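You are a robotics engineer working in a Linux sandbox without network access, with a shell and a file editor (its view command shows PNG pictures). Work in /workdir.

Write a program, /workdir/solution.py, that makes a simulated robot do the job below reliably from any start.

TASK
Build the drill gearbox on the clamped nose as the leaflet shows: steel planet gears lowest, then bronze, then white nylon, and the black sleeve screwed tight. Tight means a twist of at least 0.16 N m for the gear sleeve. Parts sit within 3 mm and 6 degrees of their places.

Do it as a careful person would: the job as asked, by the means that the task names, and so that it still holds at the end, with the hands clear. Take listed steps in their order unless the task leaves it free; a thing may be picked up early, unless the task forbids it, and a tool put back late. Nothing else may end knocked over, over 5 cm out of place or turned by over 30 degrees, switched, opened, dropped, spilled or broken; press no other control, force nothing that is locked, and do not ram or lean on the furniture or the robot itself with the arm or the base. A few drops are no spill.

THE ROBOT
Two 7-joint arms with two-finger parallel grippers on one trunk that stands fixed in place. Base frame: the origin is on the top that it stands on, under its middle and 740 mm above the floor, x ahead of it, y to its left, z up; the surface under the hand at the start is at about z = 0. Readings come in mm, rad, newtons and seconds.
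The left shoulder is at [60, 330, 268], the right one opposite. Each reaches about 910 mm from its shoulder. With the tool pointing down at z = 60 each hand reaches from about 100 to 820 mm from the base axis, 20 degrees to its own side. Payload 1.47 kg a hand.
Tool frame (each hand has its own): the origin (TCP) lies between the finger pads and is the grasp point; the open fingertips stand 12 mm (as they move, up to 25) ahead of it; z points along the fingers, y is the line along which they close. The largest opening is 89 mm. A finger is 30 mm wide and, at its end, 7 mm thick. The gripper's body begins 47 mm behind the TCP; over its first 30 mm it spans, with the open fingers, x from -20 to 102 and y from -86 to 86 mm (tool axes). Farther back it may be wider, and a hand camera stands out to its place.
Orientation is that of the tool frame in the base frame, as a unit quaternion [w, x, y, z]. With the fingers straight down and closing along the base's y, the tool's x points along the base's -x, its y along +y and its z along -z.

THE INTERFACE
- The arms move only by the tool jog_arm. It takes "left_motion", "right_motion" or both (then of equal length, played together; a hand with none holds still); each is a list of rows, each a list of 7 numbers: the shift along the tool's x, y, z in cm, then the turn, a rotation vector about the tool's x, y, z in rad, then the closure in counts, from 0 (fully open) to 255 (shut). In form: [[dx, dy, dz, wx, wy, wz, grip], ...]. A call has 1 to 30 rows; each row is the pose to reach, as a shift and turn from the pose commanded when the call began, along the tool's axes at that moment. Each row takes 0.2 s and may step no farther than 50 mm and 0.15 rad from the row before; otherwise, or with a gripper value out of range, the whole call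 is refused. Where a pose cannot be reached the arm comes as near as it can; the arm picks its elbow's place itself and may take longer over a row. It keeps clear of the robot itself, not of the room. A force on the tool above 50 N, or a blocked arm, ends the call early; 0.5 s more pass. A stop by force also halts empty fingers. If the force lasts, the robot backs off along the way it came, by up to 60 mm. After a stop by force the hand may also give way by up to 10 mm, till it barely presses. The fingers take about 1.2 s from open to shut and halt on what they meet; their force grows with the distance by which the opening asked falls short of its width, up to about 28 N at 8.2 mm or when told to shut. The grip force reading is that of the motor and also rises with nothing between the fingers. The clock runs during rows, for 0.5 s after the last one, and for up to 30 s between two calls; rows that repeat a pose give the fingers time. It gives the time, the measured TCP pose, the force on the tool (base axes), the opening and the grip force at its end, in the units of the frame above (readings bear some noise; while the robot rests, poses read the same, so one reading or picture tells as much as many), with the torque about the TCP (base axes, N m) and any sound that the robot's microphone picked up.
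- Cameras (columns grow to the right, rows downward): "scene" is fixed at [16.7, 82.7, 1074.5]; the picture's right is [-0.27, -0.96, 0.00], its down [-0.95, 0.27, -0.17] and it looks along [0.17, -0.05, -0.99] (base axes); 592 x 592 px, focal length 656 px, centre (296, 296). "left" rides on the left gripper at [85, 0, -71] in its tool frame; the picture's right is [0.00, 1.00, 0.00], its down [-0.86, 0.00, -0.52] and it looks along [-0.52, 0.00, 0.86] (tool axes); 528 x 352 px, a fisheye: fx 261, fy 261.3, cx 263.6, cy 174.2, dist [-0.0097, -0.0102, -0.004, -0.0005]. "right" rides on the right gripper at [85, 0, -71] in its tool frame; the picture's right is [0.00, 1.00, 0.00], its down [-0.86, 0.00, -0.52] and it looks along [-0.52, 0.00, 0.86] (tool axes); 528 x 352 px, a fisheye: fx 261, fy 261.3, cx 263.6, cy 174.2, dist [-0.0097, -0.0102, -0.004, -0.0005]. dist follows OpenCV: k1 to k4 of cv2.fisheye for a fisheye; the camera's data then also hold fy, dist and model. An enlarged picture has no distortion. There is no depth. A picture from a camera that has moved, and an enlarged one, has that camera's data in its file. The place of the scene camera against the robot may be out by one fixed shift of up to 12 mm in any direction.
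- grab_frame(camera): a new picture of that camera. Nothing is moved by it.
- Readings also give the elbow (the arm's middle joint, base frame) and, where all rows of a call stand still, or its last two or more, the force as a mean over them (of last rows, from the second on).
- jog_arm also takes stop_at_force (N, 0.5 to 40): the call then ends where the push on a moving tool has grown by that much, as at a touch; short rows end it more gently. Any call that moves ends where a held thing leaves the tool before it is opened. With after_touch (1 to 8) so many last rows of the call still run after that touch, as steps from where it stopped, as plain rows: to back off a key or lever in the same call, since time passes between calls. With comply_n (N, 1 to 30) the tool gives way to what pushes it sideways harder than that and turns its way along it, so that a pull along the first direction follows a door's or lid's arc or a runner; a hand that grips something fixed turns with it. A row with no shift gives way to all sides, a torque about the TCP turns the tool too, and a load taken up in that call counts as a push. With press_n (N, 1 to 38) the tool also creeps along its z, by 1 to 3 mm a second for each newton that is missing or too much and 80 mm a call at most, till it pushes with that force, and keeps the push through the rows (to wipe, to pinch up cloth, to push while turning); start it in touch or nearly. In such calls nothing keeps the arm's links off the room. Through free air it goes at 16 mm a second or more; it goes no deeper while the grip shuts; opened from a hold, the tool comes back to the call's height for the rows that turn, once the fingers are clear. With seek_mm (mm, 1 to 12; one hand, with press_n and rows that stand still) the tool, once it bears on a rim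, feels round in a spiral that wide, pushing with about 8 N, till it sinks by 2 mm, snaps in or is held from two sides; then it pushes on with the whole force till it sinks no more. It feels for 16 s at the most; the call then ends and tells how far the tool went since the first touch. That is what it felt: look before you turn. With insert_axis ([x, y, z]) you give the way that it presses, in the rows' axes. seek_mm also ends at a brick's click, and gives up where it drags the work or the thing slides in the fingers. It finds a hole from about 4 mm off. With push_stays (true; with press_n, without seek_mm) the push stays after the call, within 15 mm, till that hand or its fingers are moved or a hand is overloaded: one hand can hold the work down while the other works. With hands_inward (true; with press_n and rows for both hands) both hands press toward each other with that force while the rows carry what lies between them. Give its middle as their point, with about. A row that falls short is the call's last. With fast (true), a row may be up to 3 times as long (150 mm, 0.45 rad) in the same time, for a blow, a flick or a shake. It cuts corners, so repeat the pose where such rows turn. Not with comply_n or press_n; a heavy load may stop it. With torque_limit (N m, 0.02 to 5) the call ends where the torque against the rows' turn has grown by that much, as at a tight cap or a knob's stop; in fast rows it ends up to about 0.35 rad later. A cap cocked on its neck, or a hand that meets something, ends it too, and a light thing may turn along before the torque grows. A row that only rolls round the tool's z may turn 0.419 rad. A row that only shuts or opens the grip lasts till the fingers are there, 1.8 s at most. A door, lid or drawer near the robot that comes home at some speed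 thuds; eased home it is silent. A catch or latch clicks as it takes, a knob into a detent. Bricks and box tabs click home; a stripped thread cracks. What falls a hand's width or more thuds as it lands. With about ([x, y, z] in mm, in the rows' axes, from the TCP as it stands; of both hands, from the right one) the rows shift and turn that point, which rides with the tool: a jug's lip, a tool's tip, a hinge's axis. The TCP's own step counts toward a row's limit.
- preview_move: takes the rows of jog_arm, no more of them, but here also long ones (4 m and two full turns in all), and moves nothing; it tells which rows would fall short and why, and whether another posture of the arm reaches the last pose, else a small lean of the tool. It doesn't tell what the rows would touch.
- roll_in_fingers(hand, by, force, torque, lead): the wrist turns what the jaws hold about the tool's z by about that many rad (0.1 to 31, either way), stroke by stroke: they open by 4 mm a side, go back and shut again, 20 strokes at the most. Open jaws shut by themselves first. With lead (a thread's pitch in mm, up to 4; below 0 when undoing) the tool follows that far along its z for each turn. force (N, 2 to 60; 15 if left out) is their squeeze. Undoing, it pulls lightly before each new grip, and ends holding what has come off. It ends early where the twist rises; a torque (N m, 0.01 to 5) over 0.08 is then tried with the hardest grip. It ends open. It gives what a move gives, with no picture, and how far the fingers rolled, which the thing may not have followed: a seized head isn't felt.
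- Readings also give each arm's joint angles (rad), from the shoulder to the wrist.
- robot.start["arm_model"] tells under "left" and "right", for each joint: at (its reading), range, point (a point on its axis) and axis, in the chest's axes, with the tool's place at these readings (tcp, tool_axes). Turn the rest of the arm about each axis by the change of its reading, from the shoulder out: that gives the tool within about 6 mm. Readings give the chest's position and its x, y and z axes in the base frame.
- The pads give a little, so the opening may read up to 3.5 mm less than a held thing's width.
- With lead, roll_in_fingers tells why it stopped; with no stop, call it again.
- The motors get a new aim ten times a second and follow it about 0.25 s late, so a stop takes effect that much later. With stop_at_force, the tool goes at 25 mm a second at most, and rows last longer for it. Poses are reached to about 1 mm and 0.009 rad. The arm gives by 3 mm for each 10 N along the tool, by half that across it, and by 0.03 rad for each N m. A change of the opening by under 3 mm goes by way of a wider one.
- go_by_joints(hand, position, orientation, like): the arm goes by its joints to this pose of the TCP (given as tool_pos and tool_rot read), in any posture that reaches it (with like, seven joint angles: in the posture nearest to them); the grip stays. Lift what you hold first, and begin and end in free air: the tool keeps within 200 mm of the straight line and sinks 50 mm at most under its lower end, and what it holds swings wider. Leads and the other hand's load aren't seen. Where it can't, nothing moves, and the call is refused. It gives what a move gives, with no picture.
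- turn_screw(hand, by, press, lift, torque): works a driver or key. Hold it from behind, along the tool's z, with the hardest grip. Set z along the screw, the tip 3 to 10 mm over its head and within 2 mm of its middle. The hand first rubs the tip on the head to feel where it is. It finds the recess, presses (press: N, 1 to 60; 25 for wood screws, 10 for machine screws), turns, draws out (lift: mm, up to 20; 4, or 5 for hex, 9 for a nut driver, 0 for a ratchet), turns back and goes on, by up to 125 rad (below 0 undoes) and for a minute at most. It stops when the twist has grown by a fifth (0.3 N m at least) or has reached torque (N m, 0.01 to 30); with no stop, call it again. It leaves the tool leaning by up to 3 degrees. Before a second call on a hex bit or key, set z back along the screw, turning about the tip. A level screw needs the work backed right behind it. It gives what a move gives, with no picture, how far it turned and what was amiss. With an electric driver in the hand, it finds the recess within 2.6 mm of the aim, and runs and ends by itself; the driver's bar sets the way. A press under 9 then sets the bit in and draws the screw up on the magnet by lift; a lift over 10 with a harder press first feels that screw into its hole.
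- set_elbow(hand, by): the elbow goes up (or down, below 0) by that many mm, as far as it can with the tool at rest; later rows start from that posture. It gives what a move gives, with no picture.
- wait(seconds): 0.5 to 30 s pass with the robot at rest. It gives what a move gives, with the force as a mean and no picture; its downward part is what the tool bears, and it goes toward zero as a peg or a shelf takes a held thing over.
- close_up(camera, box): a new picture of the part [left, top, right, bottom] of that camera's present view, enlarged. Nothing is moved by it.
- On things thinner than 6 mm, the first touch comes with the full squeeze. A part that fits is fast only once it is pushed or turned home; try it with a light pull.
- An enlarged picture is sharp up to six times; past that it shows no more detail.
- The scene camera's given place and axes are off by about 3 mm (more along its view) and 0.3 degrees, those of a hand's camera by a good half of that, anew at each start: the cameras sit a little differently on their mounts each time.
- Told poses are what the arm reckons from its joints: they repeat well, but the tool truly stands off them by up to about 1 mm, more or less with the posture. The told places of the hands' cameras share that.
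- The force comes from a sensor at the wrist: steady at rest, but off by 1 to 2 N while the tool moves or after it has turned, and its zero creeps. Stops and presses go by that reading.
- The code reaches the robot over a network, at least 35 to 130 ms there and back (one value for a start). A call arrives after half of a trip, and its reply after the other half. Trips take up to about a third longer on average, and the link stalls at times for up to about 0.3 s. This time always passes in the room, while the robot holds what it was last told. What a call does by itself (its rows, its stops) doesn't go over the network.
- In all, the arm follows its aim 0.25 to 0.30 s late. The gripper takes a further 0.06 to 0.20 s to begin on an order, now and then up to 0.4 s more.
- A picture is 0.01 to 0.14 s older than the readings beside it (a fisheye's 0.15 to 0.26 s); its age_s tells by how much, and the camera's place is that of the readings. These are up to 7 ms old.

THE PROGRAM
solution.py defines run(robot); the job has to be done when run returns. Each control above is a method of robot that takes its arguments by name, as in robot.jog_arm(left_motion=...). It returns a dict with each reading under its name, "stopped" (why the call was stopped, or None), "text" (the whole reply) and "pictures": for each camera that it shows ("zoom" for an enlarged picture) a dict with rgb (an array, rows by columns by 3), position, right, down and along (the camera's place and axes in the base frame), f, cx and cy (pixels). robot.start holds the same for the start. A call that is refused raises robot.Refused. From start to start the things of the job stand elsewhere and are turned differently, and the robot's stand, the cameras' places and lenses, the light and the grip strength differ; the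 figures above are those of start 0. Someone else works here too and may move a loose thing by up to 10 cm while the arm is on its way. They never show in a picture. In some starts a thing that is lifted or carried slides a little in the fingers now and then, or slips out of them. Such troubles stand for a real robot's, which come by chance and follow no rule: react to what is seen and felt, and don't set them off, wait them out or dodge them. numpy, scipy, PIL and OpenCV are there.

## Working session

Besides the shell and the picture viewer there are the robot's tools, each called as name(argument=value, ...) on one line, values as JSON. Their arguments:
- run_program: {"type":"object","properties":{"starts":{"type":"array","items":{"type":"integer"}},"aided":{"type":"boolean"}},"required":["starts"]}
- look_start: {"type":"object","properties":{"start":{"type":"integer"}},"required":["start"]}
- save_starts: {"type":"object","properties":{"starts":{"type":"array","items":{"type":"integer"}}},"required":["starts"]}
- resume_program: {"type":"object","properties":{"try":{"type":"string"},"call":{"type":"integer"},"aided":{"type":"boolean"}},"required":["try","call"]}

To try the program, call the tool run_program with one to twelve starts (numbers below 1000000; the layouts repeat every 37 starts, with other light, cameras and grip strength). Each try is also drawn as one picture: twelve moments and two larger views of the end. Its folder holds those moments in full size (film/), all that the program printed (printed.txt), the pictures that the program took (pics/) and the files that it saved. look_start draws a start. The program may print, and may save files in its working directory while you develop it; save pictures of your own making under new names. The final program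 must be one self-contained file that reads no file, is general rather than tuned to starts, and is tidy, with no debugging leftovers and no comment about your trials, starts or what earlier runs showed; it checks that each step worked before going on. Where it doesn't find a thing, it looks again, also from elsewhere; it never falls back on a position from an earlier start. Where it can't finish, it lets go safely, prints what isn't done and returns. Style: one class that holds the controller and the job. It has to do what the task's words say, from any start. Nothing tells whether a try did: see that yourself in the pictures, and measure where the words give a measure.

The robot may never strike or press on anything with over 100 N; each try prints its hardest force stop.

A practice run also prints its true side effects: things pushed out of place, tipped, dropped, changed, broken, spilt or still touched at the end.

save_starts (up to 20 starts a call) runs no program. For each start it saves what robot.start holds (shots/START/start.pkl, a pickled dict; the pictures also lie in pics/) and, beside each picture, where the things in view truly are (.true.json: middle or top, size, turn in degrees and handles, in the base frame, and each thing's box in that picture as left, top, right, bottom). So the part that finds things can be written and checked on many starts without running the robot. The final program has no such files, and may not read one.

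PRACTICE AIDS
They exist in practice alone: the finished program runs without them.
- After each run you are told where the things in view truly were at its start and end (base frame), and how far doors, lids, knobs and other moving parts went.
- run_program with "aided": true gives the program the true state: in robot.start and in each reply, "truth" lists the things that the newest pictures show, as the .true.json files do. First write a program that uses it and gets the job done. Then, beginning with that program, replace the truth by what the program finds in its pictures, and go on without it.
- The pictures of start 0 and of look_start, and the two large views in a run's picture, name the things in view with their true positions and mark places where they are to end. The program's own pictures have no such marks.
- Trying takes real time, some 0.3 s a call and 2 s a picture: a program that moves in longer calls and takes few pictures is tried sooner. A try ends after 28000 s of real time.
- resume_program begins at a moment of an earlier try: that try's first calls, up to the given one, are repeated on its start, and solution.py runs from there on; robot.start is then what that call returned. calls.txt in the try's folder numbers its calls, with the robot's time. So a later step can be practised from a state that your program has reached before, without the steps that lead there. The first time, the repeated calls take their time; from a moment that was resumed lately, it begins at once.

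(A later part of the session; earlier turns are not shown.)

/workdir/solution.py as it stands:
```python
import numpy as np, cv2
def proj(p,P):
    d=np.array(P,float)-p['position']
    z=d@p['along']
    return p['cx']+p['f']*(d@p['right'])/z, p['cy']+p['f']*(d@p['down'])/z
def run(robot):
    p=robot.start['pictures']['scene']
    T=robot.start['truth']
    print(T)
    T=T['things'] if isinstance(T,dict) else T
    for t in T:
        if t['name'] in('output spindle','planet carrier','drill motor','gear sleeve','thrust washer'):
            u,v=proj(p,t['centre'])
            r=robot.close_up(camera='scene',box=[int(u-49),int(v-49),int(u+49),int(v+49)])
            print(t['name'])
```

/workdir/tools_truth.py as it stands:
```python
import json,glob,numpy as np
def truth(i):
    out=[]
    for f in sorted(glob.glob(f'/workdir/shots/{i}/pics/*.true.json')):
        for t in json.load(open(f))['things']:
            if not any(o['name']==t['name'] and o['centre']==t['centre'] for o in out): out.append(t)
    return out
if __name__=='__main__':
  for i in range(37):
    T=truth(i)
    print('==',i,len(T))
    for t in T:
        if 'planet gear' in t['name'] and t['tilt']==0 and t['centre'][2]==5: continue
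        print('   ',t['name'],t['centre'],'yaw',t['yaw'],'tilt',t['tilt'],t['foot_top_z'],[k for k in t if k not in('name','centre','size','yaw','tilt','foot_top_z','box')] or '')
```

run_program(starts=[10,17,2], aided=true)

```text
start 10: the program ran to its end; ended at 1 s after 6 calls; force stops 0; side effects: none; picture: runs/004_start10/film.png
truly, at the start (base frame, mm): output spindle middle [238.0, 1.0, 14.0], turned -73.0 degrees; steel planet gear middle [315.0, 16.0, 5.0], turned 56.0 degrees; steel planet gear middle [89.0, 243.0, 5.0], turned 2.0 degrees; steel planet gear middle [307.0, 139.0, 5.0], turned -91.0 degrees; planet carrier middle [124.0, 86.0, 11.0], turned -24.0 degrees; bronze planet gear middle [115.0, 187.0, 5.0], turned -141.0 degrees; bronze planet gear middle [260.0, 177.0, 5.0], turned -109.0 degrees; bronze planet gear middle [213.0, 171.0, 5.0], turned -36.0 degrees; planet carrier middle [389.0, 63.0, 11.0], turned -179.0 degrees; nylon planet gear middle [270.0, 9.0, 5.0], turned -14.0 degrees; nylon planet gear middle [235.0, 283.0, 5.0], turned 123.0 degrees; nylon planet gear middle [293.0, 252.0, 5.0], turned -48.0 degrees; ring gear middle [395.0, 183.0, 22.0], turned -126.0 degrees; thrust washer middle [277.0, -75.0, 27.0], turned 89.0 degrees; drill motor middle [105.0, -151.0, 38.0], turned -92.0 degrees; gear sleeve middle [319.0, 323.0, 29.0], turned -23.0 degrees
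truly, at the end (base frame, mm): output spindle middle [238.0, 1.0, 14.0], turned -73.0 degrees; steel planet gear middle [315.0, 16.0, 5.0], turned 56.0 degrees; steel planet gear middle [89.0, 243.0, 5.0], turned 2.0 degrees; steel planet gear middle [307.0, 139.0, 5.0], turned -91.0 degrees; planet carrier middle [124.0, 86.0, 11.0], turned -24.0 degrees; bronze planet gear middle [115.0, 187.0, 5.0], turned -141.0 degrees; bronze planet gear middle [260.0, 177.0, 5.0], turned -109.0 degrees; bronze planet gear middle [213.0, 171.0, 5.0], turned -36.0 degrees; planet carrier middle [389.0, 63.0, 11.0], turned -179.0 degrees; nylon planet gear middle [270.0, 9.0, 5.0], turned -14.0 degrees; nylon planet gear middle [235.0, 283.0, 5.0], turned 123.0 degrees; nylon planet gear middle [293.0, 252.0, 5.0], turned -48.0 degrees; ring gear middle [395.0, 183.0, 22.0], turned -126.0 degrees; thrust washer middle [277.0, -75.0, 27.0], turned 89.0 degrees; drill motor middle [105.0, -151.0, 38.0], turned -92.0 degrees; gear sleeve middle [319.0, 323.0, 29.0], turned -23.0 degrees
[{'name': 'output spindle', 'centre': [238.0, 1.0, 14.0], 'size': [38.0, 38.0, 53.0], 'yaw': -73.0, 'tilt': 72, 'foot_top_z': [-15.0, 43.0]}, {'name': 'steel planet gear', 'centre': [315.0, 16.0, 5.0], 'size': [14.0, 13.0, 9.0], 'yaw': 56.0, 'tilt': 0, 'foot_top_z': [0.0, 9.0]}, {'name': 'steel planet gear', 'centre': [89.0, 243.0, 5.0], 'size': [14.0, 13.0, 9.0], 'yaw': 2.0, 'tilt': 0, 'foot_top_z': [0.0, 9.0]}, {'name': 'steel planet gear', 'centre': [307.0, 139.0, 5.0], 'size': [14.0, 13.0, 9.0], 'yaw': -91.0, 'tilt': 0, 'foot_top_z': [0.0, 9.0]}, {'name': 'planet carrier', 'centre': [124.0, 86.0, 11.0], 'size': [38.0, 38.0, 21.0], 'yaw': -24.0, 'tilt': 0, 'foot_top_z': [0.0, 21.0]}, {'name': 'bronze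 planet gear', 'centre': [115.0, 187.0, 5.0], 'size': [14.0, 13.0, 9.0], 'yaw': -141.0, 'tilt': 0, 'foot_top_z': [0.0, 9.0]}, {'name': 'bronze planet gear', 'centre': [260.0, 177.0, 5.0], 'size': [14.0, 13.0, 9.0], 'yaw': -109.0, 'tilt': 0, 'foot_top_z': [0.0, 9.0]}, {'name': 'bronze planet gear', 'centre': [213.0, 171.0, 5.0], 'size': [14.0, 13.0, 9.0], 'yaw': -36.0, 'tilt': 0, 'foot_top_z': [0.0, 9.0]}, {'name': 'planet carrier', 'centre': [389.0, 63.0, 11.0], 'size': [38.0, 38.0, 21.0], 'yaw': -179.0, 'tilt': 0, 'foot_top_z': [0.0, 21.0]}, {'name': 'nylon planet gear', 'centre': [270.0, 9.0, 5.0], 'size': [14.0, 13.0, 9.0], 'yaw': -14.0, 'tilt': 0, 'foot_top_z': [0.0, 9.0]}, {'name': 'nylon planet gear', 'centre': [235.0, 283.0, 5.0], 'size': [14.0, 13.0, 9.0], 'yaw': 123.0, 'tilt': 0, 'foot_top_z': [0.0, 9.0]}, {'name': 'nylon planet gear', 'centre': [293.0, 252.0, 5.0], 'size': [14.0, 13.0, 9.0], 'yaw': -48.0, 'tilt': 0, 'foot_top_z': [0.0, 9.0]}, {'name': 'ring gear', 'centre': [395.0, 183.0, 22.0], 'size': [49.0, 48.0, 43.0], 'yaw': -126.0, 'tilt': 0, 'foot_top_z': [0.0, 43.0]}, {'name': 'thrust washer', 'centre': [277.0, -75.0, 27.0], 'size': [44.0, 44.0, 2.0], 'yaw': 89.0, 'tilt': 0, 'foot_top_z': [26.0, 28.0]}, {'name': 'drill motor', 'centre': [105.0, -151.0, 38.0], 'size': [49.0, 49.0, 76.0], 'yaw': -92.0, 'tilt': 0, 'foot_top_z': [0.0, 76.0]}, {'name': 'gear sleeve', 'centre': [319.0, 323.0, 29.0], 'size': [57.0, 56.0, 58.0], 'yaw': -23.0, 'tilt': 0, 'foot_top_z': [0.0, 58.0]}]
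output spindle
planet carrier
planet carrier
thrust washer
drill motor
gear sleeve

start 17: the program ran to its end; ended at 1 s after 6 calls; force stops 0; side effects: none; picture: runs/004_start17/film.png
truly, at the start (base frame, mm): output spindle middle [400.0, -80.0, 13.0], turned -154.0 degrees; steel planet gear middle [269.0, 187.0, 5.0], turned -154.0 degrees; steel planet gear middle [487.0, 174.0, 5.0], turned -104.0 degrees; steel planet gear middle [366.0, -15.0, 5.0], turned -49.0 degrees; planet carrier middle [379.0, -264.0, 11.0], turned 104.0 degrees; bronze planet gear middle [-46.0, 71.0, 5.0], turned 57.0 degrees; bronze planet gear middle [385.0, 137.0, 5.0], turned -59.0 degrees; bronze planet gear middle [178.0, 55.0, 5.0], turned -86.0 degrees; planet carrier middle [159.0, -256.0, 11.0], turned -157.0 degrees; nylon planet gear middle [264.0, -83.0, 5.0], turned 109.0 degrees; nylon planet gear middle [307.0, 96.0, 7.0], turned 19.0 degrees; nylon planet gear middle [164.0, -68.0, 5.0], turned 35.0 degrees; ring gear middle [258.0, 128.0, 22.0], turned 107.0 degrees; thrust washer middle [301.0, -145.0, 27.0], turned 92.0 degrees; drill motor middle [300.0, -52.0, 22.0], turned -18.0 degrees; gear sleeve middle [97.0, 92.0, 29.0], turned -7.0 degrees
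truly, at the end (base frame, mm): output spindle middle [400.0, -80.0, 13.0], turned -154.0 degrees; steel planet gear middle [269.0, 187.0, 5.0], turned -154.0 degrees; steel planet gear middle [487.0, 174.0, 5.0], turned -104.0 degrees; steel planet gear middle [366.0, -15.0, 5.0], turned -49.0 degrees; planet carrier middle [379.0, -264.0, 11.0], turned 104.0 degrees; bronze planet gear middle [-46.0, 71.0, 5.0], turned 57.0 degrees; bronze planet gear middle [385.0, 137.0, 5.0], turned -59.0 degrees; bronze planet gear middle [178.0, 55.0, 5.0], turned -86.0 degrees; planet carrier middle [159.0, -256.0, 11.0], turned -157.0 degrees; nylon planet gear middle [264.0, -83.0, 5.0], turned 109.0 degrees; nylon planet gear middle [307.0, 96.0, 7.0], turned 19.0 degrees; nylon planet gear middle [164.0, -68.0, 5.0], turned 35.0 degrees; ring gear middle [258.0, 128.0, 22.0], turned 107.0 degrees; thrust washer middle [301.0, -145.0, 27.0], turned 92.0 degrees; drill motor middle [300.0, -52.0, 22.0], turned -18.0 degrees; gear sleeve middle [97.0, 92.0, 29.0], turned -7.0 degrees
[{'name': 'output spindle', 'centre': [400.0, -80.0, 13.0], 'size': [38.0, 38.0, 53.0], 'yaw': -154.0, 'tilt': 72, 'foot_top_z': [-20.0, 47.0]}, {'name': 'steel planet gear', 'centre': [269.0, 187.0, 5.0], 'size': [14.0, 13.0, 9.0], 'yaw': -154.0, 'tilt': 0, 'foot_top_z': [0.0, 9.0]}, {'name': 'steel planet gear', 'centre': [487.0, 174.0, 5.0], 'size': [14.0, 13.0, 9.0], 'yaw': -104.0, 'tilt': 0, 'foot_top_z': [0.0, 9.0]}, {'name': 'steel planet gear', 'centre': [366.0, -15.0, 5.0], 'size': [14.0, 13.0, 9.0], 'yaw': -49.0, 'tilt': 0, 'foot_top_z': [0.0, 9.0]}, {'name': 'planet carrier', 'centre': [379.0, -264.0, 11.0], 'size': [38.0, 38.0, 21.0], 'yaw': 104.0, 'tilt': 32, 'foot_top_z': [-9.0, 32.0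]}, {'name': 'bronze planet gear', 'centre': [-46.0, 71.0, 5.0], 'size': [14.0, 13.0, 9.0], 'yaw': 57.0, 'tilt': 0, 'foot_top_z': [0.0, 9.0]}, {'name': 'bronze planet gear', 'centre': [385.0, 137.0, 5.0], 'size': [14.0, 13.0, 9.0], 'yaw': -59.0, 'tilt': 0, 'foot_top_z': [0.0, 9.0]}, {'name': 'bronze planet gear', 'centre': [178.0, 55.0, 5.0], 'size': [14.0, 13.0, 9.0], 'yaw': -86.0, 'tilt': 0, 'foot_top_z': [0.0, 9.0]}, {'name': 'planet carrier', 'centre': [159.0, -256.0, 11.0], 'size': [38.0, 38.0, 21.0], 'yaw': -157.0, 'tilt': 180, 'foot_top_z': [0.0, 21.0]}, {'name': 'nylon planet gear', 'centre': [264.0, -83.0, 5.0], 'size': [14.0, 13.0, 9.0], 'yaw': 109.0, 'tilt': 0, 'foot_top_z': [0.0, 9.0]}, {'name': 'nylon planet gear', 'centre': [307.0, 96.0, 7.0], 'size': [14.0, 13.0, 9.0], 'yaw': 19.0, 'tilt': 90, 'foot_top_z': [-2.0, 15.0]}, {'name': 'nylon planet gear', 'centre': [164.0, -68.0, 5.0], 'size': [14.0, 13.0, 9.0], 'yaw': 35.0, 'tilt': 0, 'foot_top_z': [0.0, 9.0]}, {'name': 'ring gear', 'centre': [258.0, 128.0, 22.0], 'size': [49.0, 48.0, 43.0], 'yaw': 107.0, 'tilt': 0, 'foot_top_z': [0.0, 43.0]}, {'name': 'thrust washer', 'centre': [301.0, -145.0, 27.0], 'size': [44.0, 44.0, 2.0], 'yaw': 92.0, 'tilt': 0, 'foot_top_z': [26.0, 28.0]}, {'name': 'drill motor', 'centre': [300.0, -52.0, 22.0], 'size': [49.0, 49.0, 76.0], 'yaw': -18.0, 'tilt': 96, 'foot_top_z': [-9.0, 53.0]}, {'name': 'gear sleeve', 'centre': [97.0, 92.0, 29.0], 'size': [57.0, 56.0, 58.0], 'yaw': -7.0, 'tilt': 0, 'foot_top_z': [0.0, 58.0]}]
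output spindle
planet carrier
planet carrier
thrust washer
drill motor
gear sleeve

start 2: the program ran to its end; ended at 1 s after 6 calls; force stops 0; side effects: none; picture: runs/004_start2/film.png
truly, at the start (base frame, mm): output spindle middle [371.0, 11.0, 27.0], turned -79.0 degrees; steel planet gear middle [19.0, -222.0, 5.0], turned 167.0 degrees; steel planet gear middle [117.0, 20.0, 5.0], turned -42.0 degrees; steel planet gear middle [220.0, 2.0, 5.0], turned -111.0 degrees; planet carrier middle [298.0, -68.0, 11.0], turned -137.0 degrees; bronze planet gear middle [399.0, 151.0, 5.0], turned 177.0 degrees; bronze planet gear middle [134.0, -70.0, 5.0], turned -85.0 degrees; bronze planet gear middle [366.0, -64.0, 5.0], turned -112.0 degrees; planet carrier middle [382.0, -383.0, 11.0], turned 157.0 degrees; nylon planet gear middle [281.0, -120.0, 5.0], turned 1.0 degrees; nylon planet gear middle [133.0, -103.0, 5.0], turned -92.0 degrees; nylon planet gear middle [347.0, -120.0, 5.0], turned 156.0 degrees; ring gear middle [123.0, -179.0, 22.0], turned -166.0 degrees; thrust washer middle [264.0, -275.0, 27.0], turned 84.0 degrees; drill motor middle [139.0, -440.0, 21.0], turned -18.0 degrees; gear sleeve middle [283.0, 33.0, 29.0], turned 32.0 degrees
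truly, at the end (base frame, mm): output spindle middle [371.0, 11.0, 27.0], turned -79.0 degrees; steel planet gear middle [19.0, -222.0, 5.0], turned 167.0 degrees; steel planet gear middle [117.0, 20.0, 5.0], turned -42.0 degrees; steel planet gear middle [220.0, 2.0, 5.0], turned -111.0 degrees; planet carrier middle [298.0, -68.0, 11.0], turned -137.0 degrees; bronze planet gear middle [399.0, 151.0, 5.0], turned 177.0 degrees; bronze planet gear middle [134.0, -70.0, 5.0], turned -85.0 degrees; bronze planet gear middle [366.0, -64.0, 5.0], turned -112.0 degrees; planet carrier middle [382.0, -383.0, 11.0], turned 157.0 degrees; nylon planet gear middle [281.0, -120.0, 5.0], turned 1.0 degrees; nylon planet gear middle [133.0, -103.0, 5.0], turned -92.0 degrees; nylon planet gear middle [347.0, -120.0, 5.0], turned 156.0 degrees; ring gear middle [123.0, -179.0, 22.0], turned -166.0 degrees; thrust washer middle [264.0, -275.0, 27.0], turned 84.0 degrees; drill motor middle [139.0, -440.0, 21.0], turned -18.0 degrees; gear sleeve middle [283.0, 33.0, 29.0], turned 32.0 degrees
[{'name': 'output spindle', 'centre': [371.0, 11.0, 27.0], 'size': [38.0, 38.0, 53.0], 'yaw': -79.0, 'tilt': 0, 'foot_top_z': [0.0, 53.0]}, {'name': 'steel planet gear', 'centre': [19.0, -222.0, 5.0], 'size': [14.0, 13.0, 9.0], 'yaw': 167.0, 'tilt': 0, 'foot_top_z': [0.0, 9.0]}, {'name': 'steel planet gear', 'centre': [117.0, 20.0, 5.0], 'size': [14.0, 13.0, 9.0], 'yaw': -42.0, 'tilt': 0, 'foot_top_z': [0.0, 9.0]}, {'name': 'steel planet gear', 'centre': [220.0, 2.0, 5.0], 'size': [14.0, 13.0, 9.0], 'yaw': -111.0, 'tilt': 0, 'foot_top_z': [0.0, 9.0]}, {'name': 'planet carrier', 'centre': [298.0, -68.0, 11.0], 'size': [38.0, 38.0, 21.0], 'yaw': -137.0, 'tilt': 0, 'foot_top_z': [0.0, 21.0]},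 {'name': 'bronze planet gear', 'centre': [399.0, 151.0, 5.0], 'size': [14.0, 13.0, 9.0], 'yaw': 177.0, 'tilt': 0, 'foot_top_z': [0.0, 9.0]}, {'name': 'bronze planet gear', 'centre': [134.0, -70.0, 5.0], 'size': [14.0, 13.0, 9.0], 'yaw': -85.0, 'tilt': 0, 'foot_top_z': [0.0, 9.0]}, {'name': 'bronze planet gear', 'centre': [366.0, -64.0, 5.0], 'size': [14.0, 13.0, 9.0], 'yaw': -112.0, 'tilt': 0, 'foot_top_z': [0.0, 9.0]}, {'name': 'planet carrier', 'centre': [382.0, -383.0, 11.0], 'size': [38.0, 38.0, 21.0], 'yaw': 157.0, 'tilt': 31, 'foot_top_z': [-8.0, 31.0]}, {'name': 'nylon planet gear', 'centre': [281.0, -120.0, 5.0], 'size': [14.0, 13.0, 9.0], 'yaw': 1.0, 'tilt': 0, 'foot_top_z': [0.0, 9.0]}, {'name': 'nylon planet gear', 'centre': [133.0, -103.0, 5.0], 'size': [14.0, 13.0, 9.0], 'yaw': -92.0, 'tilt': 0, 'foot_top_z': [0.0, 9.0]}, {'name': 'nylon planet gear', 'centre': [347.0, -120.0, 5.0], 'size': [14.0, 13.0, 9.0], 'yaw': 156.0, 'tilt': 0, 'foot_top_z': [0.0, 9.0]}, {'name': 'ring gear', 'centre': [123.0, -179.0, 22.0], 'size': [49.0, 48.0, 43.0], 'yaw': -166.0, 'tilt': 0, 'foot_top_z': [0.0, 43.0]}, {'name': 'thrust washer', 'centre': [264.0, -275.0, 27.0], 'size': [44.0, 44.0, 2.0], 'yaw': 84.0, 'tilt': 0, 'foot_top_z': [26.0, 28.0]}, {'name': 'drill motor', 'centre': [139.0, -440.0, 21.0], 'size': [49.0, 49.0, 76.0], 'yaw': -18.0, 'tilt': 96, 'foot_top_z': [-16.0, 59.0]}, {'name': 'gear sleeve', 'centre': [283.0, 33.0, 29.0], 'size': [57.0, 56.0, 58.0], 'yaw': 32.0, 'tilt': 0, 'foot_top_z': [0.0, 58.0]}]
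output spindle
planet carrier
planet carrier
thrust washer
drill motor
gear sleeve
```

```bash
cd /workdir; cat > mont.py <<'E'
import cv2,numpy as np,sys
def mont(files,out,cols=3,size=None,labels=True):
    ims=[cv2.imread(f) if isinstance(f,str) else f for f in files]
    if size: ims=[cv2.resize(i,(int(i.shape[1]*size/max(i.shape[:2])),int(i.shape[0]*size/max(i.shape[:2]))),interpolation=cv2.INTER_AREA) for i in ims]
    h=max(i.shape[0] for i in ims); w=max(i.shape[1] for i in ims)
    rows=(len(ims)+cols-1)//cols
    M=np.zeros((rows*h,cols*w,3),np.uint8)
    for k,i in enumerate(ims):
        i=i.copy()
        if labels and isinstance(files[k],str): cv2.putText(i,'/'.join(files[k].split('/')[-3:]).replace('/pics','').replace('.png',''),(3,14),0,0.45,(0,255,255),1)
        M[k//cols*h:k//cols*h+i.shape[0],k%cols*w:k%cols*w+i.shape[1]]=i
    cv2.imwrite(out,M)
if __name__=='__main__':
    mont(sys.argv[4:],sys.argv[1],int(sys.argv[2]),int(sys.argv[3]) or None)
E
python3 mont.py /tmp/a.png 3 0 runs/004_start10/pics/00[1-6]_zoom.png; python3 mont.py /tmp/b.png 3 0 runs/004_start17/pics/00[1-6]_zoom.png
```

```text
(no output)
```

View /tmp/a.png

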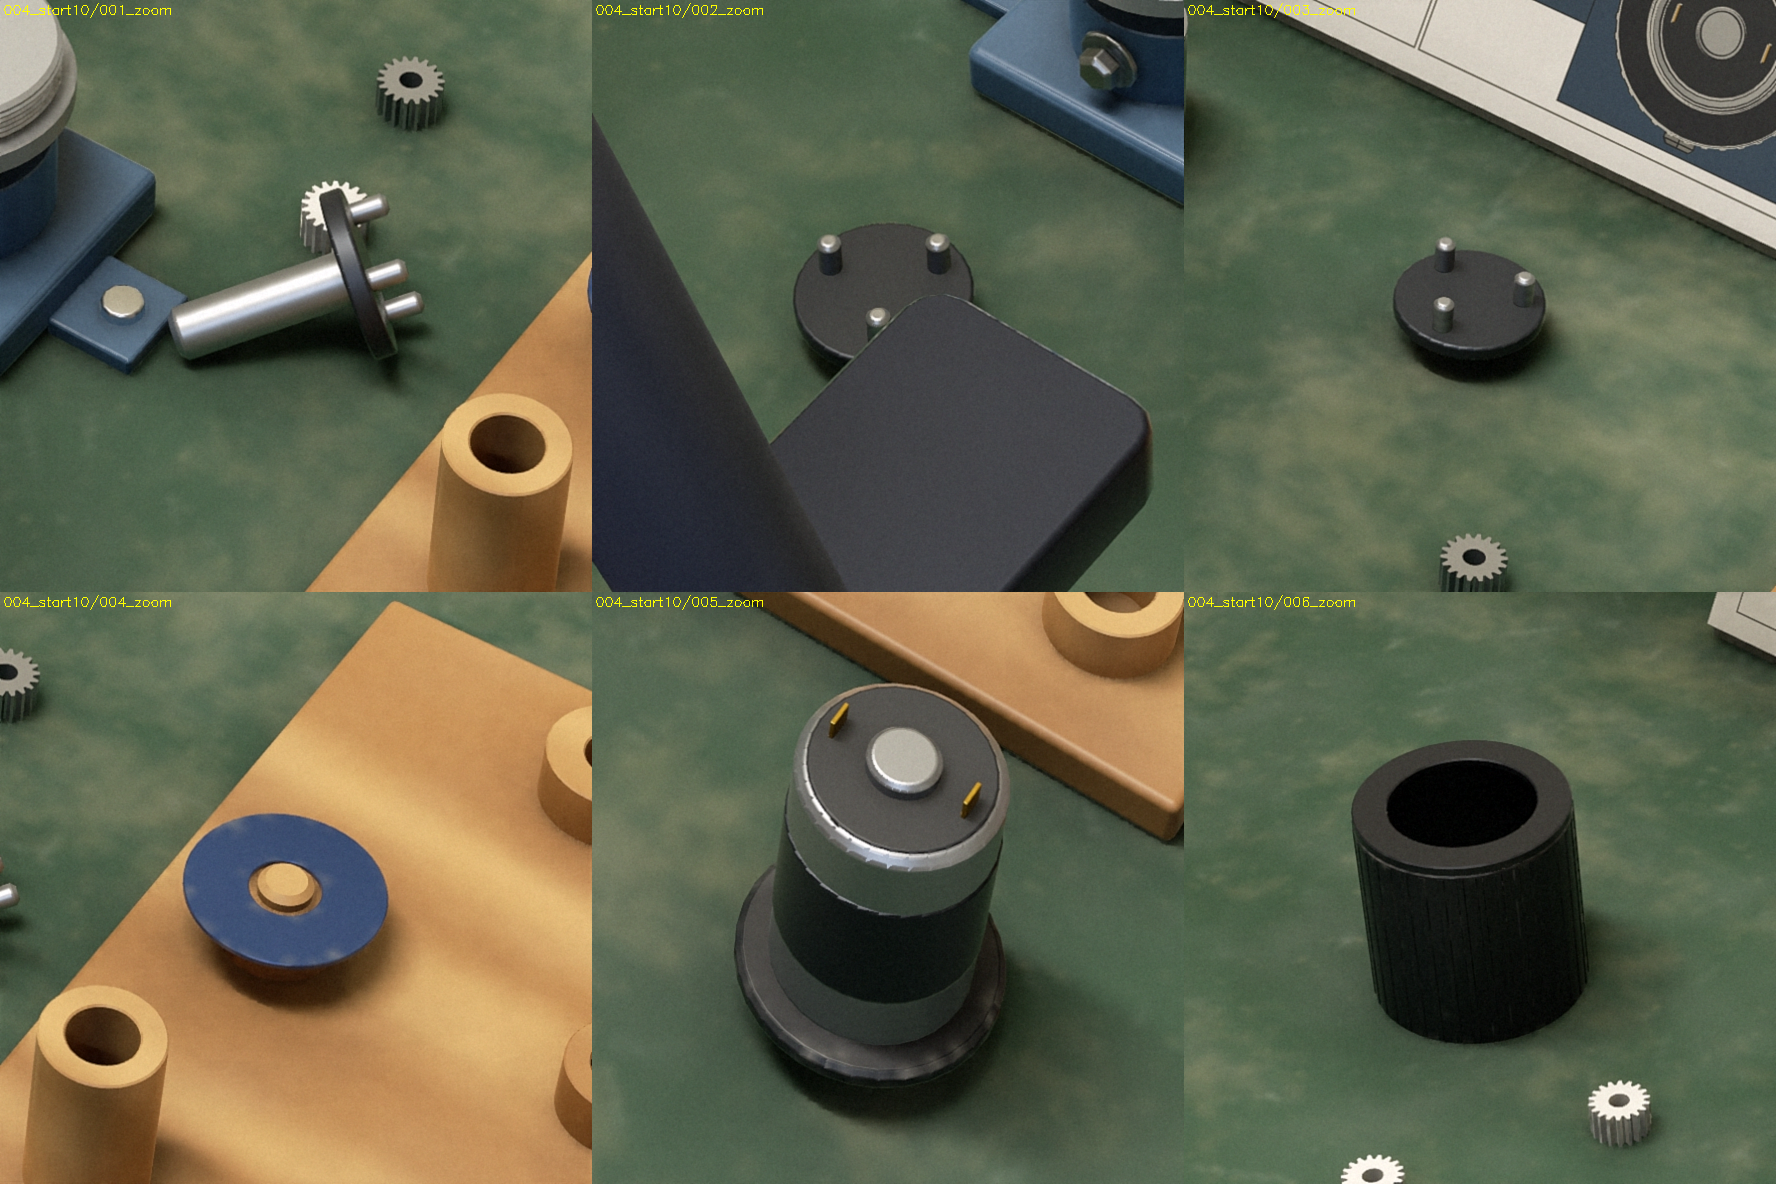

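View /tmp/b.png

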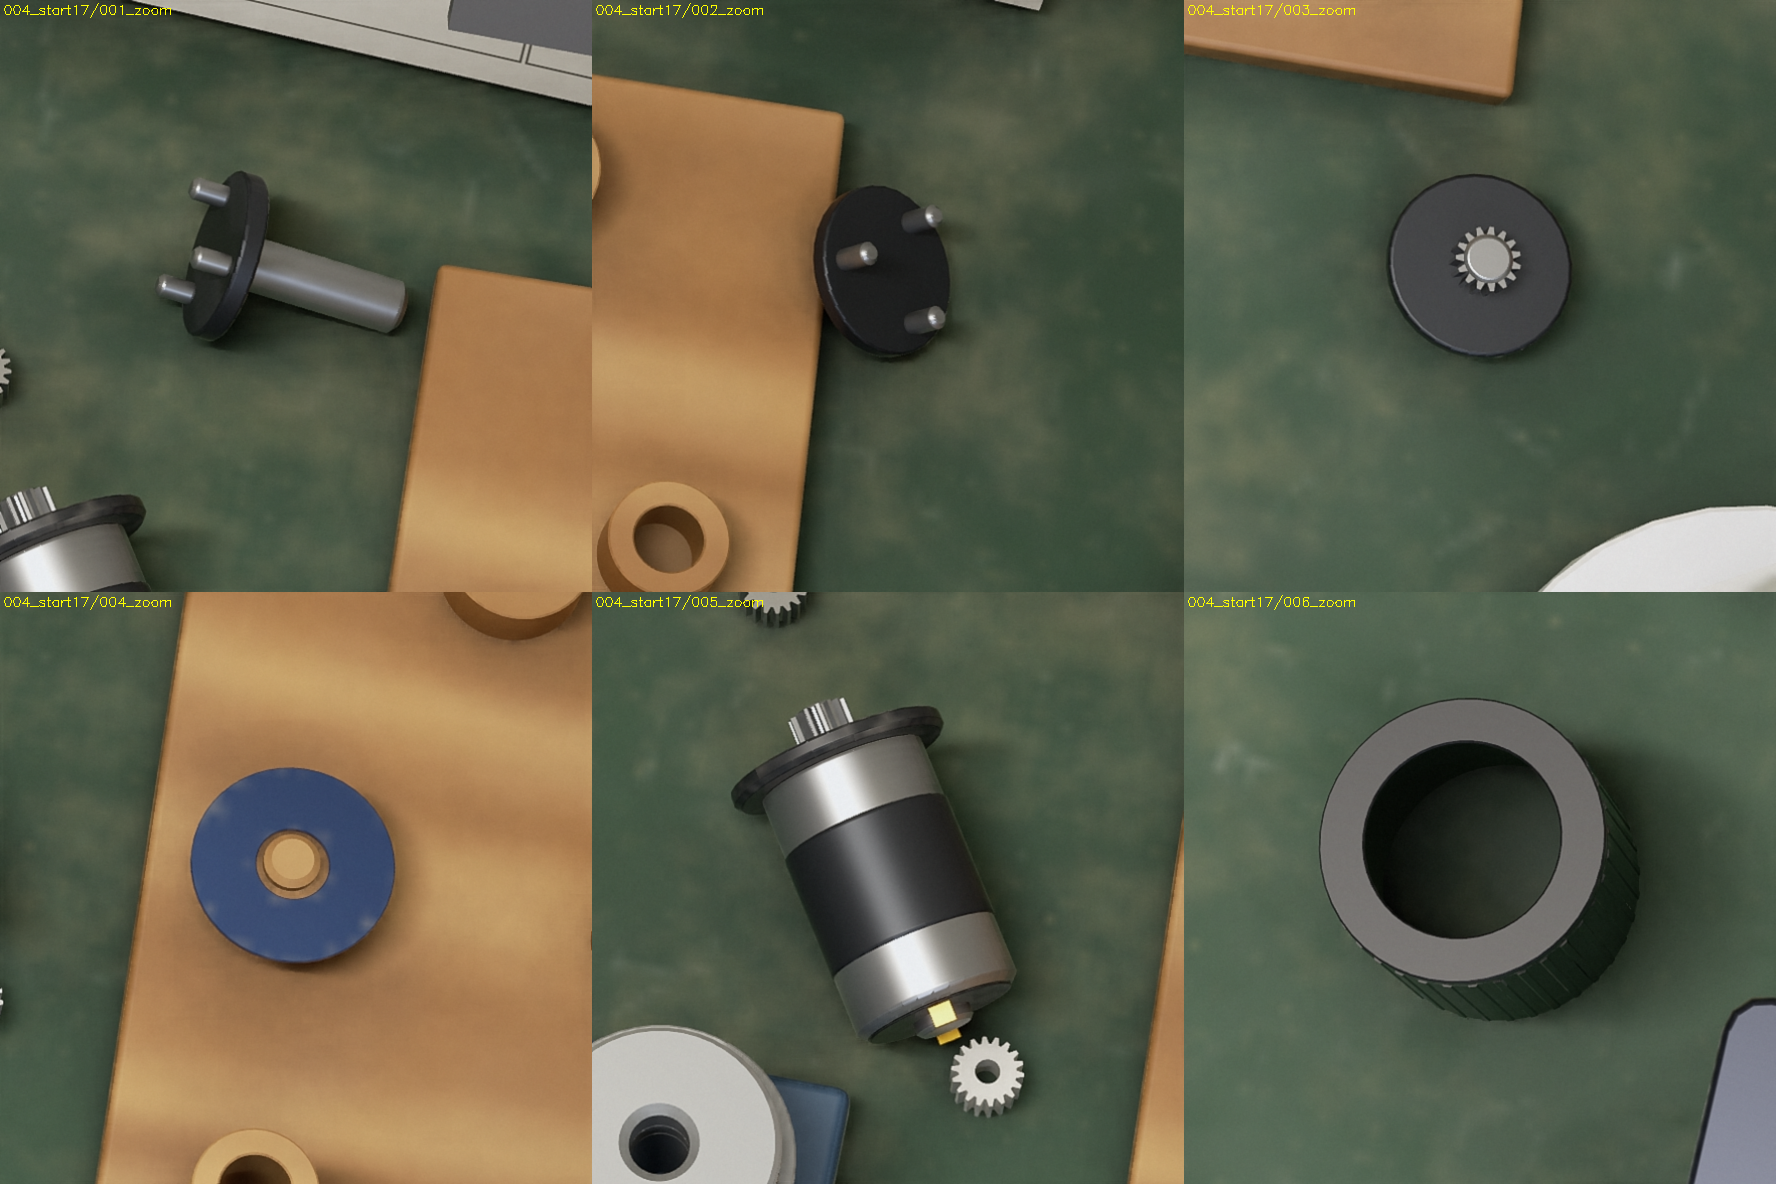

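```bash
cd /workdir; mkdir -p dev
cat > dev/base.py <<'E'
import numpy as np, cv2, time, os, pickle
from scipy.spatial.transform import Rotation as Rot
def down(yaw):
    return Rot.from_euler('z',yaw).as_matrix()@np.diag([-1.,1,-1])
class B:
    def __init__(s,robot):
        s.robot=robot; s.r=robot.start; s.grip={'left':0,'right':0}; s.n=0
        s.logf=open('log.txt','w')
    def log(s,*a):
        print(*a,file=s.logf); s.logf.flush()
    def call(s,name,**k):
        r=getattr(s.robot,name)(**k); s.n+=1
        if 'left_tool_pos' in r: s.r=r
        return r
    def pose(s,h):
        q=s.r[h+'_tool_rot']
        return np.array(s.r[h+'_tool_pos'],float),Rot.from_quat([q[1],q[2],q[3],q[0]]).as_matrix()
    def rows(s,h,p,R,step=40,rs=0.13,grip=None,n=None):
        p0,R0=s.pose(h)
        d=R0.T@(np.array(p,float)-p0); w=Rot.from_matrix(R0.T@R).as_rotvec()
        n=n or int(max(1,np.ceil(np.linalg.norm(d)/step),np.ceil(np.linalg.norm(w)/rs)))
        g=s.grip[h] if grip is None else grip
        return [[*map(float,d*(i/n)/10),*map(float,w*(i/n)),g] for i in range(1,n+1)]
    def move(s,h,p,R=None,step=40,grip=None,hold=0,**k):
        R=s.pose(h)[1] if R is None else R
        if grip is not None: s.grip[h]=grip
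        while True:
            rows=s.rows(h,p,R,step)
            rows+=rows[-1:]*hold
            r=s.call('jog_arm',**{h+'_motion':rows[:30]},**k)
            if len(rows)<=30 or r['stopped']: break
        s.log(s.n,'move',h,np.round(p,1),'->',r[h+'_tool_pos'],r[h+'_tool_rot'],'F',r[h+'_wrist_force'],'w',r[h+'_gripper_width'],r['stopped'],r['clock'])
        return r
    def set_grip(s,h,g):
        s.grip[h]=g
        r=s.call('jog_arm',**{h+'_motion':[[0,0,0,0,0,0,g]]})
        s.log(s.n,'grip',h,g,r[h+'_gripper_width'],r[h+'_finger_force'],r[h+'_wrist_force'],r['clock'])
        return r
    def frame(s,c):
        return s.call('grab_frame',camera=c)['pictures'][c]
    def zoom(s,c,box):
        return s.call('close_up',camera=c,box=[float(b) for b in box])['pictures']['zoom']
    def fishpix(s,h,P):
        p,R=s.pose(h); d=R.T@(np.array(P,float)-p)-np.array([85,0,-71.])
        v=np.array([d[1],d@[-0.8566,0,-0.5159],d@[-0.5159,0,0.8566]])
        r=np.hypot(v[0],v[1]); th=np.arctan2(r,v[2])
        return np.array([263.6,174.2])+261*th*v[:2]/max(r,1e-9)
    def look(s,h,P,half=44):
        u,v=s.fishpix(h,P)
        return s.zoom(h,[u-half,v-half,u+half,v+half])
E
cat > dev/e1.py <<'E'
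def run(robot):
    b=B(robot); b.log(os.getcwd(), os.listdir('.'), os.path.exists('/workdir/shots'), os.cpu_count())
    t=time.time(); a=np.random.rand(1000,1000); a@a; b.log('mat',time.time()-t)
    h='right'
    N=np.array([222,-15,60.])
    t=time.time()
    b.move(h,[300,-15,250],down(0)); b.log('t',time.time()-t)
    t=time.time();b.frame(h); b.log('t',time.time()-t)
    t=time.time();r=b.call('close_up',camera=h,box=[132,0,396,176]); b.log('t',time.time()-t, r['text'],{k:(v.shape if k=='rgb' else v) for k,v in r['pictures']['zoom'].items()})
    r=b.call('close_up',camera=h,box=[0,0,528,352]); b.log(r['text'],{k:(v.shape if k=='rgb' else v) for k,v in r['pictures']['zoom'].items()})
    r=b.call('close_up',camera=h,box=[0,0,200,200]); b.log(r['text'],{k:(v.shape if k=='rgb' else v) for k,v in r['pictures']['zoom'].items()})
    b.move(h,[222,-15,110],down(0))
    b.frame(h)
    r=b.look(h,N,60); b.log({k:(v.shape if k=='rgb' else v) for k,v in r.items()})
    for g in (50,100,150,200,230,255):
        b.set_grip(h,g)
    b.frame(h)
    p=np.array([222,-15,110.])
    for d in ([0,0,0],[0,0,0],[0.3,0,0],[0.3,0.3,0],[0.3,0.3,0.3],[1.3,0.3,0.3],[0,0,0],[0,0,0],[0,0,10],[0,0,0]):
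        b.move(h,p+d,down(0))
    r=b.call('preview_move',right_motion=[[20,0,0,0,0,0,0],[30,0,0,0,0,0,0],[0,60,0,0,0,0,0]]); b.log(r)
E
cat dev/base.py dev/e1.py > solution.py
```

```text
(no output)
```

run_program(starts=[0])

```text
start 0: the program ran to its end; ended at 19 s after 26 calls; force stops 0; side effects: none; picture: runs/005_start0/film.png
truly, at the start (base frame, mm): output spindle middle [169.0, 143.0, 27.0], turned -38.0 degrees; steel planet gear middle [290.0, 186.0, 5.0], turned 80.0 degrees; steel planet gear middle [284.0, 111.0, 5.0], turned 76.0 degrees; steel planet gear middle [324.0, 166.0, 5.0], turned -68.0 degrees; planet carrier middle [179.0, -118.0, 11.0], turned 151.0 degrees; bronze planet gear middle [253.0, 144.0, 5.0], turned 51.0 degrees; bronze planet gear middle [214.0, 80.0, 5.0], turned 100.0 degrees; bronze planet gear middle [111.0, 160.0, 5.0], turned -148.0 degrees; planet carrier middle [111.0, -200.0, 11.0], turned 17.0 degrees; nylon planet gear middle [354.0, 219.0, 5.0], turned -40.0 degrees; nylon planet gear middle [257.0, 280.0, 5.0], turned 151.0 degrees; nylon planet gear middle [183.0, 145.0, 5.0], turned -143.0 degrees; ring gear middle [133.0, 57.0, 22.0], turned 5.0 degrees; thrust washer middle [276.0, -169.0, 27.0], turned 87.0 degrees; drill motor middle [387.0, -67.0, 38.0], turned -49.0 degrees; gear sleeve middle [43.0, 201.0, 29.0], turned 110.0 degrees
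truly, at the end (base frame, mm): output spindle middle [169.0, 143.0, 27.0], turned -38.0 degrees; steel planet gear middle [290.0, 186.0, 5.0], turned 80.0 degrees; steel planet gear middle [284.0, 111.0, 5.0], turned 76.0 degrees; steel planet gear middle [324.0, 166.0, 5.0], turned -68.0 degrees; planet carrier middle [179.0, -118.0, 11.0], turned 151.0 degrees; bronze planet gear middle [253.0, 144.0, 5.0], turned 51.0 degrees; bronze planet gear middle [214.0, 80.0, 5.0], turned 100.0 degrees; bronze planet gear middle [111.0, 160.0, 5.0], turned -148.0 degrees; planet carrier middle [111.0, -200.0, 11.0], turned 17.0 degrees; nylon planet gear middle [354.0, 219.0, 5.0], turned -40.0 degrees; nylon planet gear middle [257.0, 280.0, 5.0], turned 151.0 degrees; nylon planet gear middle [183.0, 145.0, 5.0], turned -143.0 degrees; ring gear middle [133.0, 57.0, 22.0], turned 5.0 degrees; thrust washer middle [276.0, -169.0, 27.0], turned 87.0 degrees; drill motor middle [387.0, -67.0, 38.0], turned -49.0 degrees; gear sleeve middle [43.0, 201.0, 29.0], turned 110.0 degrees
```

```bash
cd /workdir; d=$(ls -d runs/* | tail -1); ls $d $d/pics; cat $d/log.txt
```

```text
runs/005_start0:
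calls.txt
film
film.png
log.txt
pics
printed.txt
solution.py

runs/005_start0/pics:
000_left.json
000_left.png
000_right.json
000_right.png
000_scene.json
000_scene.png
002_right.json
002_right.png
003_zoom.json
003_zoom.png
004_zoom.json
004_zoom.png
005_zoom.json
005_zoom.png
007_right.json
007_right.png
008_zoom.json
008_zoom.png
016_right.json
016_right.png
/workdir/runs/005_start0 ['log.txt', '.link', 'solution.py', 'printed.txt', 'pics'] True 2
mat 0.04153585433959961
1 move right [300 -15 250] -> [299.8, -15.2, 249.8] [0.001, 0.0, 1.0, 0.0] F [0.1, -0.6, -0.3] w 88.8 None 1.8
t 0.7790868282318115
t 0.9461929798126221
t 0.5944604873657227 1.47 times; it has an f, cx and cy of its own {'position': array([214.6, -13.7, 319.7]), 'right': array([ 8.e-04,  1.e+00, -4.e-04]), 'down': array([ 8.564e-01, -5.000e-04,  5.163e-01]), 'along': array([ 5.163e-01, -8.000e-04, -8.564e-01]), 'f': 384.9, 'cx': 262.7, 'cy': 436.4, 'age_s': 0.219, 'rgb': (528, 528, 3)}
0.47 times; it has an f, cx and cy of its own {'position': array([214.7, -13.7, 319.8]), 'right': array([ 8.e-04,  1.e+00, -3.e-04]), 'down': array([ 8.565e-01, -5.000e-04,  5.162e-01]), 'along': array([ 5.162e-01, -7.000e-04, -8.565e-01]), 'f': 123.1, 'cx': 263.8, 'cy': 263.8, 'age_s': 0.233, 'rgb': (528, 528, 3)}
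0.88 times; it has an f, cx and cy of its own {'position': array([214.8, -13.6, 319.9]), 'right': array([ 8.e-04,  1.e+00, -4.e-04]), 'down': array([ 8.566e-01, -5.000e-04,  5.161e-01]), 'along': array([ 5.161e-01, -8.000e-04, -8.566e-01]), 'f': 228.4, 'cx': 489.6, 'cy': 489.6, 'age_s': 0.223, 'rgb': (528, 528, 3)}
6 move right [222 -15 110] -> [221.7, -14.6, 110.4] [0.0, 0.0, 1.0, -0.001] F [0.3, -0.1, -0.6] w 88.8 None 3.5
{'position': array([136. , -13.2, 180.6]), 'right': array([-2.e-04,  1.e+00, -9.e-04]), 'down': array([8.566e-01, 5.000e-04, 5.160e-01]), 'along': array([ 5.160e-01, -7.000e-04, -8.566e-01]), 'f': 1090.8, 'cx': 266.0, 'cy': 180.8, 'age_s': 0.246, 'rgb': (528, 528, 3)}
9 grip right 50 72.2 0.0 [-0.2, -0.2, -0.3] 4.8
10 grip right 100 54.0 0.0 [-0.1, 0.1, -0.5] 6.2
11 grip right 150 36.6 0.1 [0.1, 0.4, -0.4] 7.4
12 grip right 200 18.9 0.0 [-0.1, 0.1, -0.5] 8.6
13 grip right 230 8.1 0.1 [0.0, -0.1, -0.5] 9.8
14 grip right 255 0.0 23.5 [0.0, 0.1, -0.4] 10.9
16 move right [222. -15. 110.] -> [222.9, -15.1, 110.4] [0.0, 0.0, 1.0, 0.0] F [0.3, -0.1, -0.4] w 0.0 None 11.8
17 move right [222. -15. 110.] -> [221.7, -14.4, 110.3] [0.0, 0.0, 1.0, 0.0] F [0.2, 0.1, -0.3] w 0.0 None 12.6
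18 move right [222.3 -15.  110. ] -> [221.6, -14.8, 109.3] [0.0, 0.0, 1.0, 0.0] F [0.3, 0.0, -0.4] w 0.0 None 13.4
19 move right [222.3 -14.7 110. ] -> [222.8, -15.1, 110.1] [0.0, 0.0, 1.0, 0.0] F [0.0, -0.2, -0.5] w 0.0 None 14.2
20 move right [222.3 -14.7 110.3] -> [222.7, -15.2, 109.9] [0.0, 0.0, 1.0, 0.0] F [-0.1, -0.1, -0.4] w 0.0 None 15.0
21 move right [223.3 -14.7 110.3] -> [223.1, -14.1, 111.2] [0.0, 0.0, 1.0, 0.0] F [-0.1, -0.2, -0.3] w 0.0 None 15.7
22 move right [222. -15. 110.] -> [221.5, -15.3, 109.4] [0.0, 0.0, 1.0, 0.0] F [-0.1, -0.1, -0.4] w 0.0 None 16.5
23 move right [222. -15. 110.] -> [222.8, -14.7, 110.6] [0.0, 0.0, 1.0, 0.0] F [-0.1, -0.2, -0.4] w 0.0 None 17.3
24 move right [222. -15. 120.] -> [221.6, -15.2, 119.8] [0.0, 0.0, 1.0, 0.0] F [-0.2, 0.0, -0.7] w 0.0 None 18.1
25 move right [222. -15. 110.] -> [221.9, -15.2, 110.2] [0.0, 0.0, 1.0, 0.0] F [0.0, -0.2, -0.5] w 0.0 None 18.9
{'stopped': None, 'text': "right hand would fall short: row 1, 2, 3 (row 1: the arm would meet the robot's body; short by 81.0 mm and 0.0 rad; no clear posture reaches the last pose from here)", 'right hand would fall short': "row 1, 2, 3 (row 1: the arm would meet the robot's body; short by 81.0 mm and 0.0 rad; no clear posture reaches the last pose from here)", 'pictures': {}}
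```

```bash
cd /workdir; d=runs/005_start0/pics; python3 mont.py /tmp/a.png 3 0 $d/002_right.png $d/007_right.png $d/016_right.png $d/003_zoom.png $d/004_zoom.png $d/008_zoom.png
```

```text
(no output)
```

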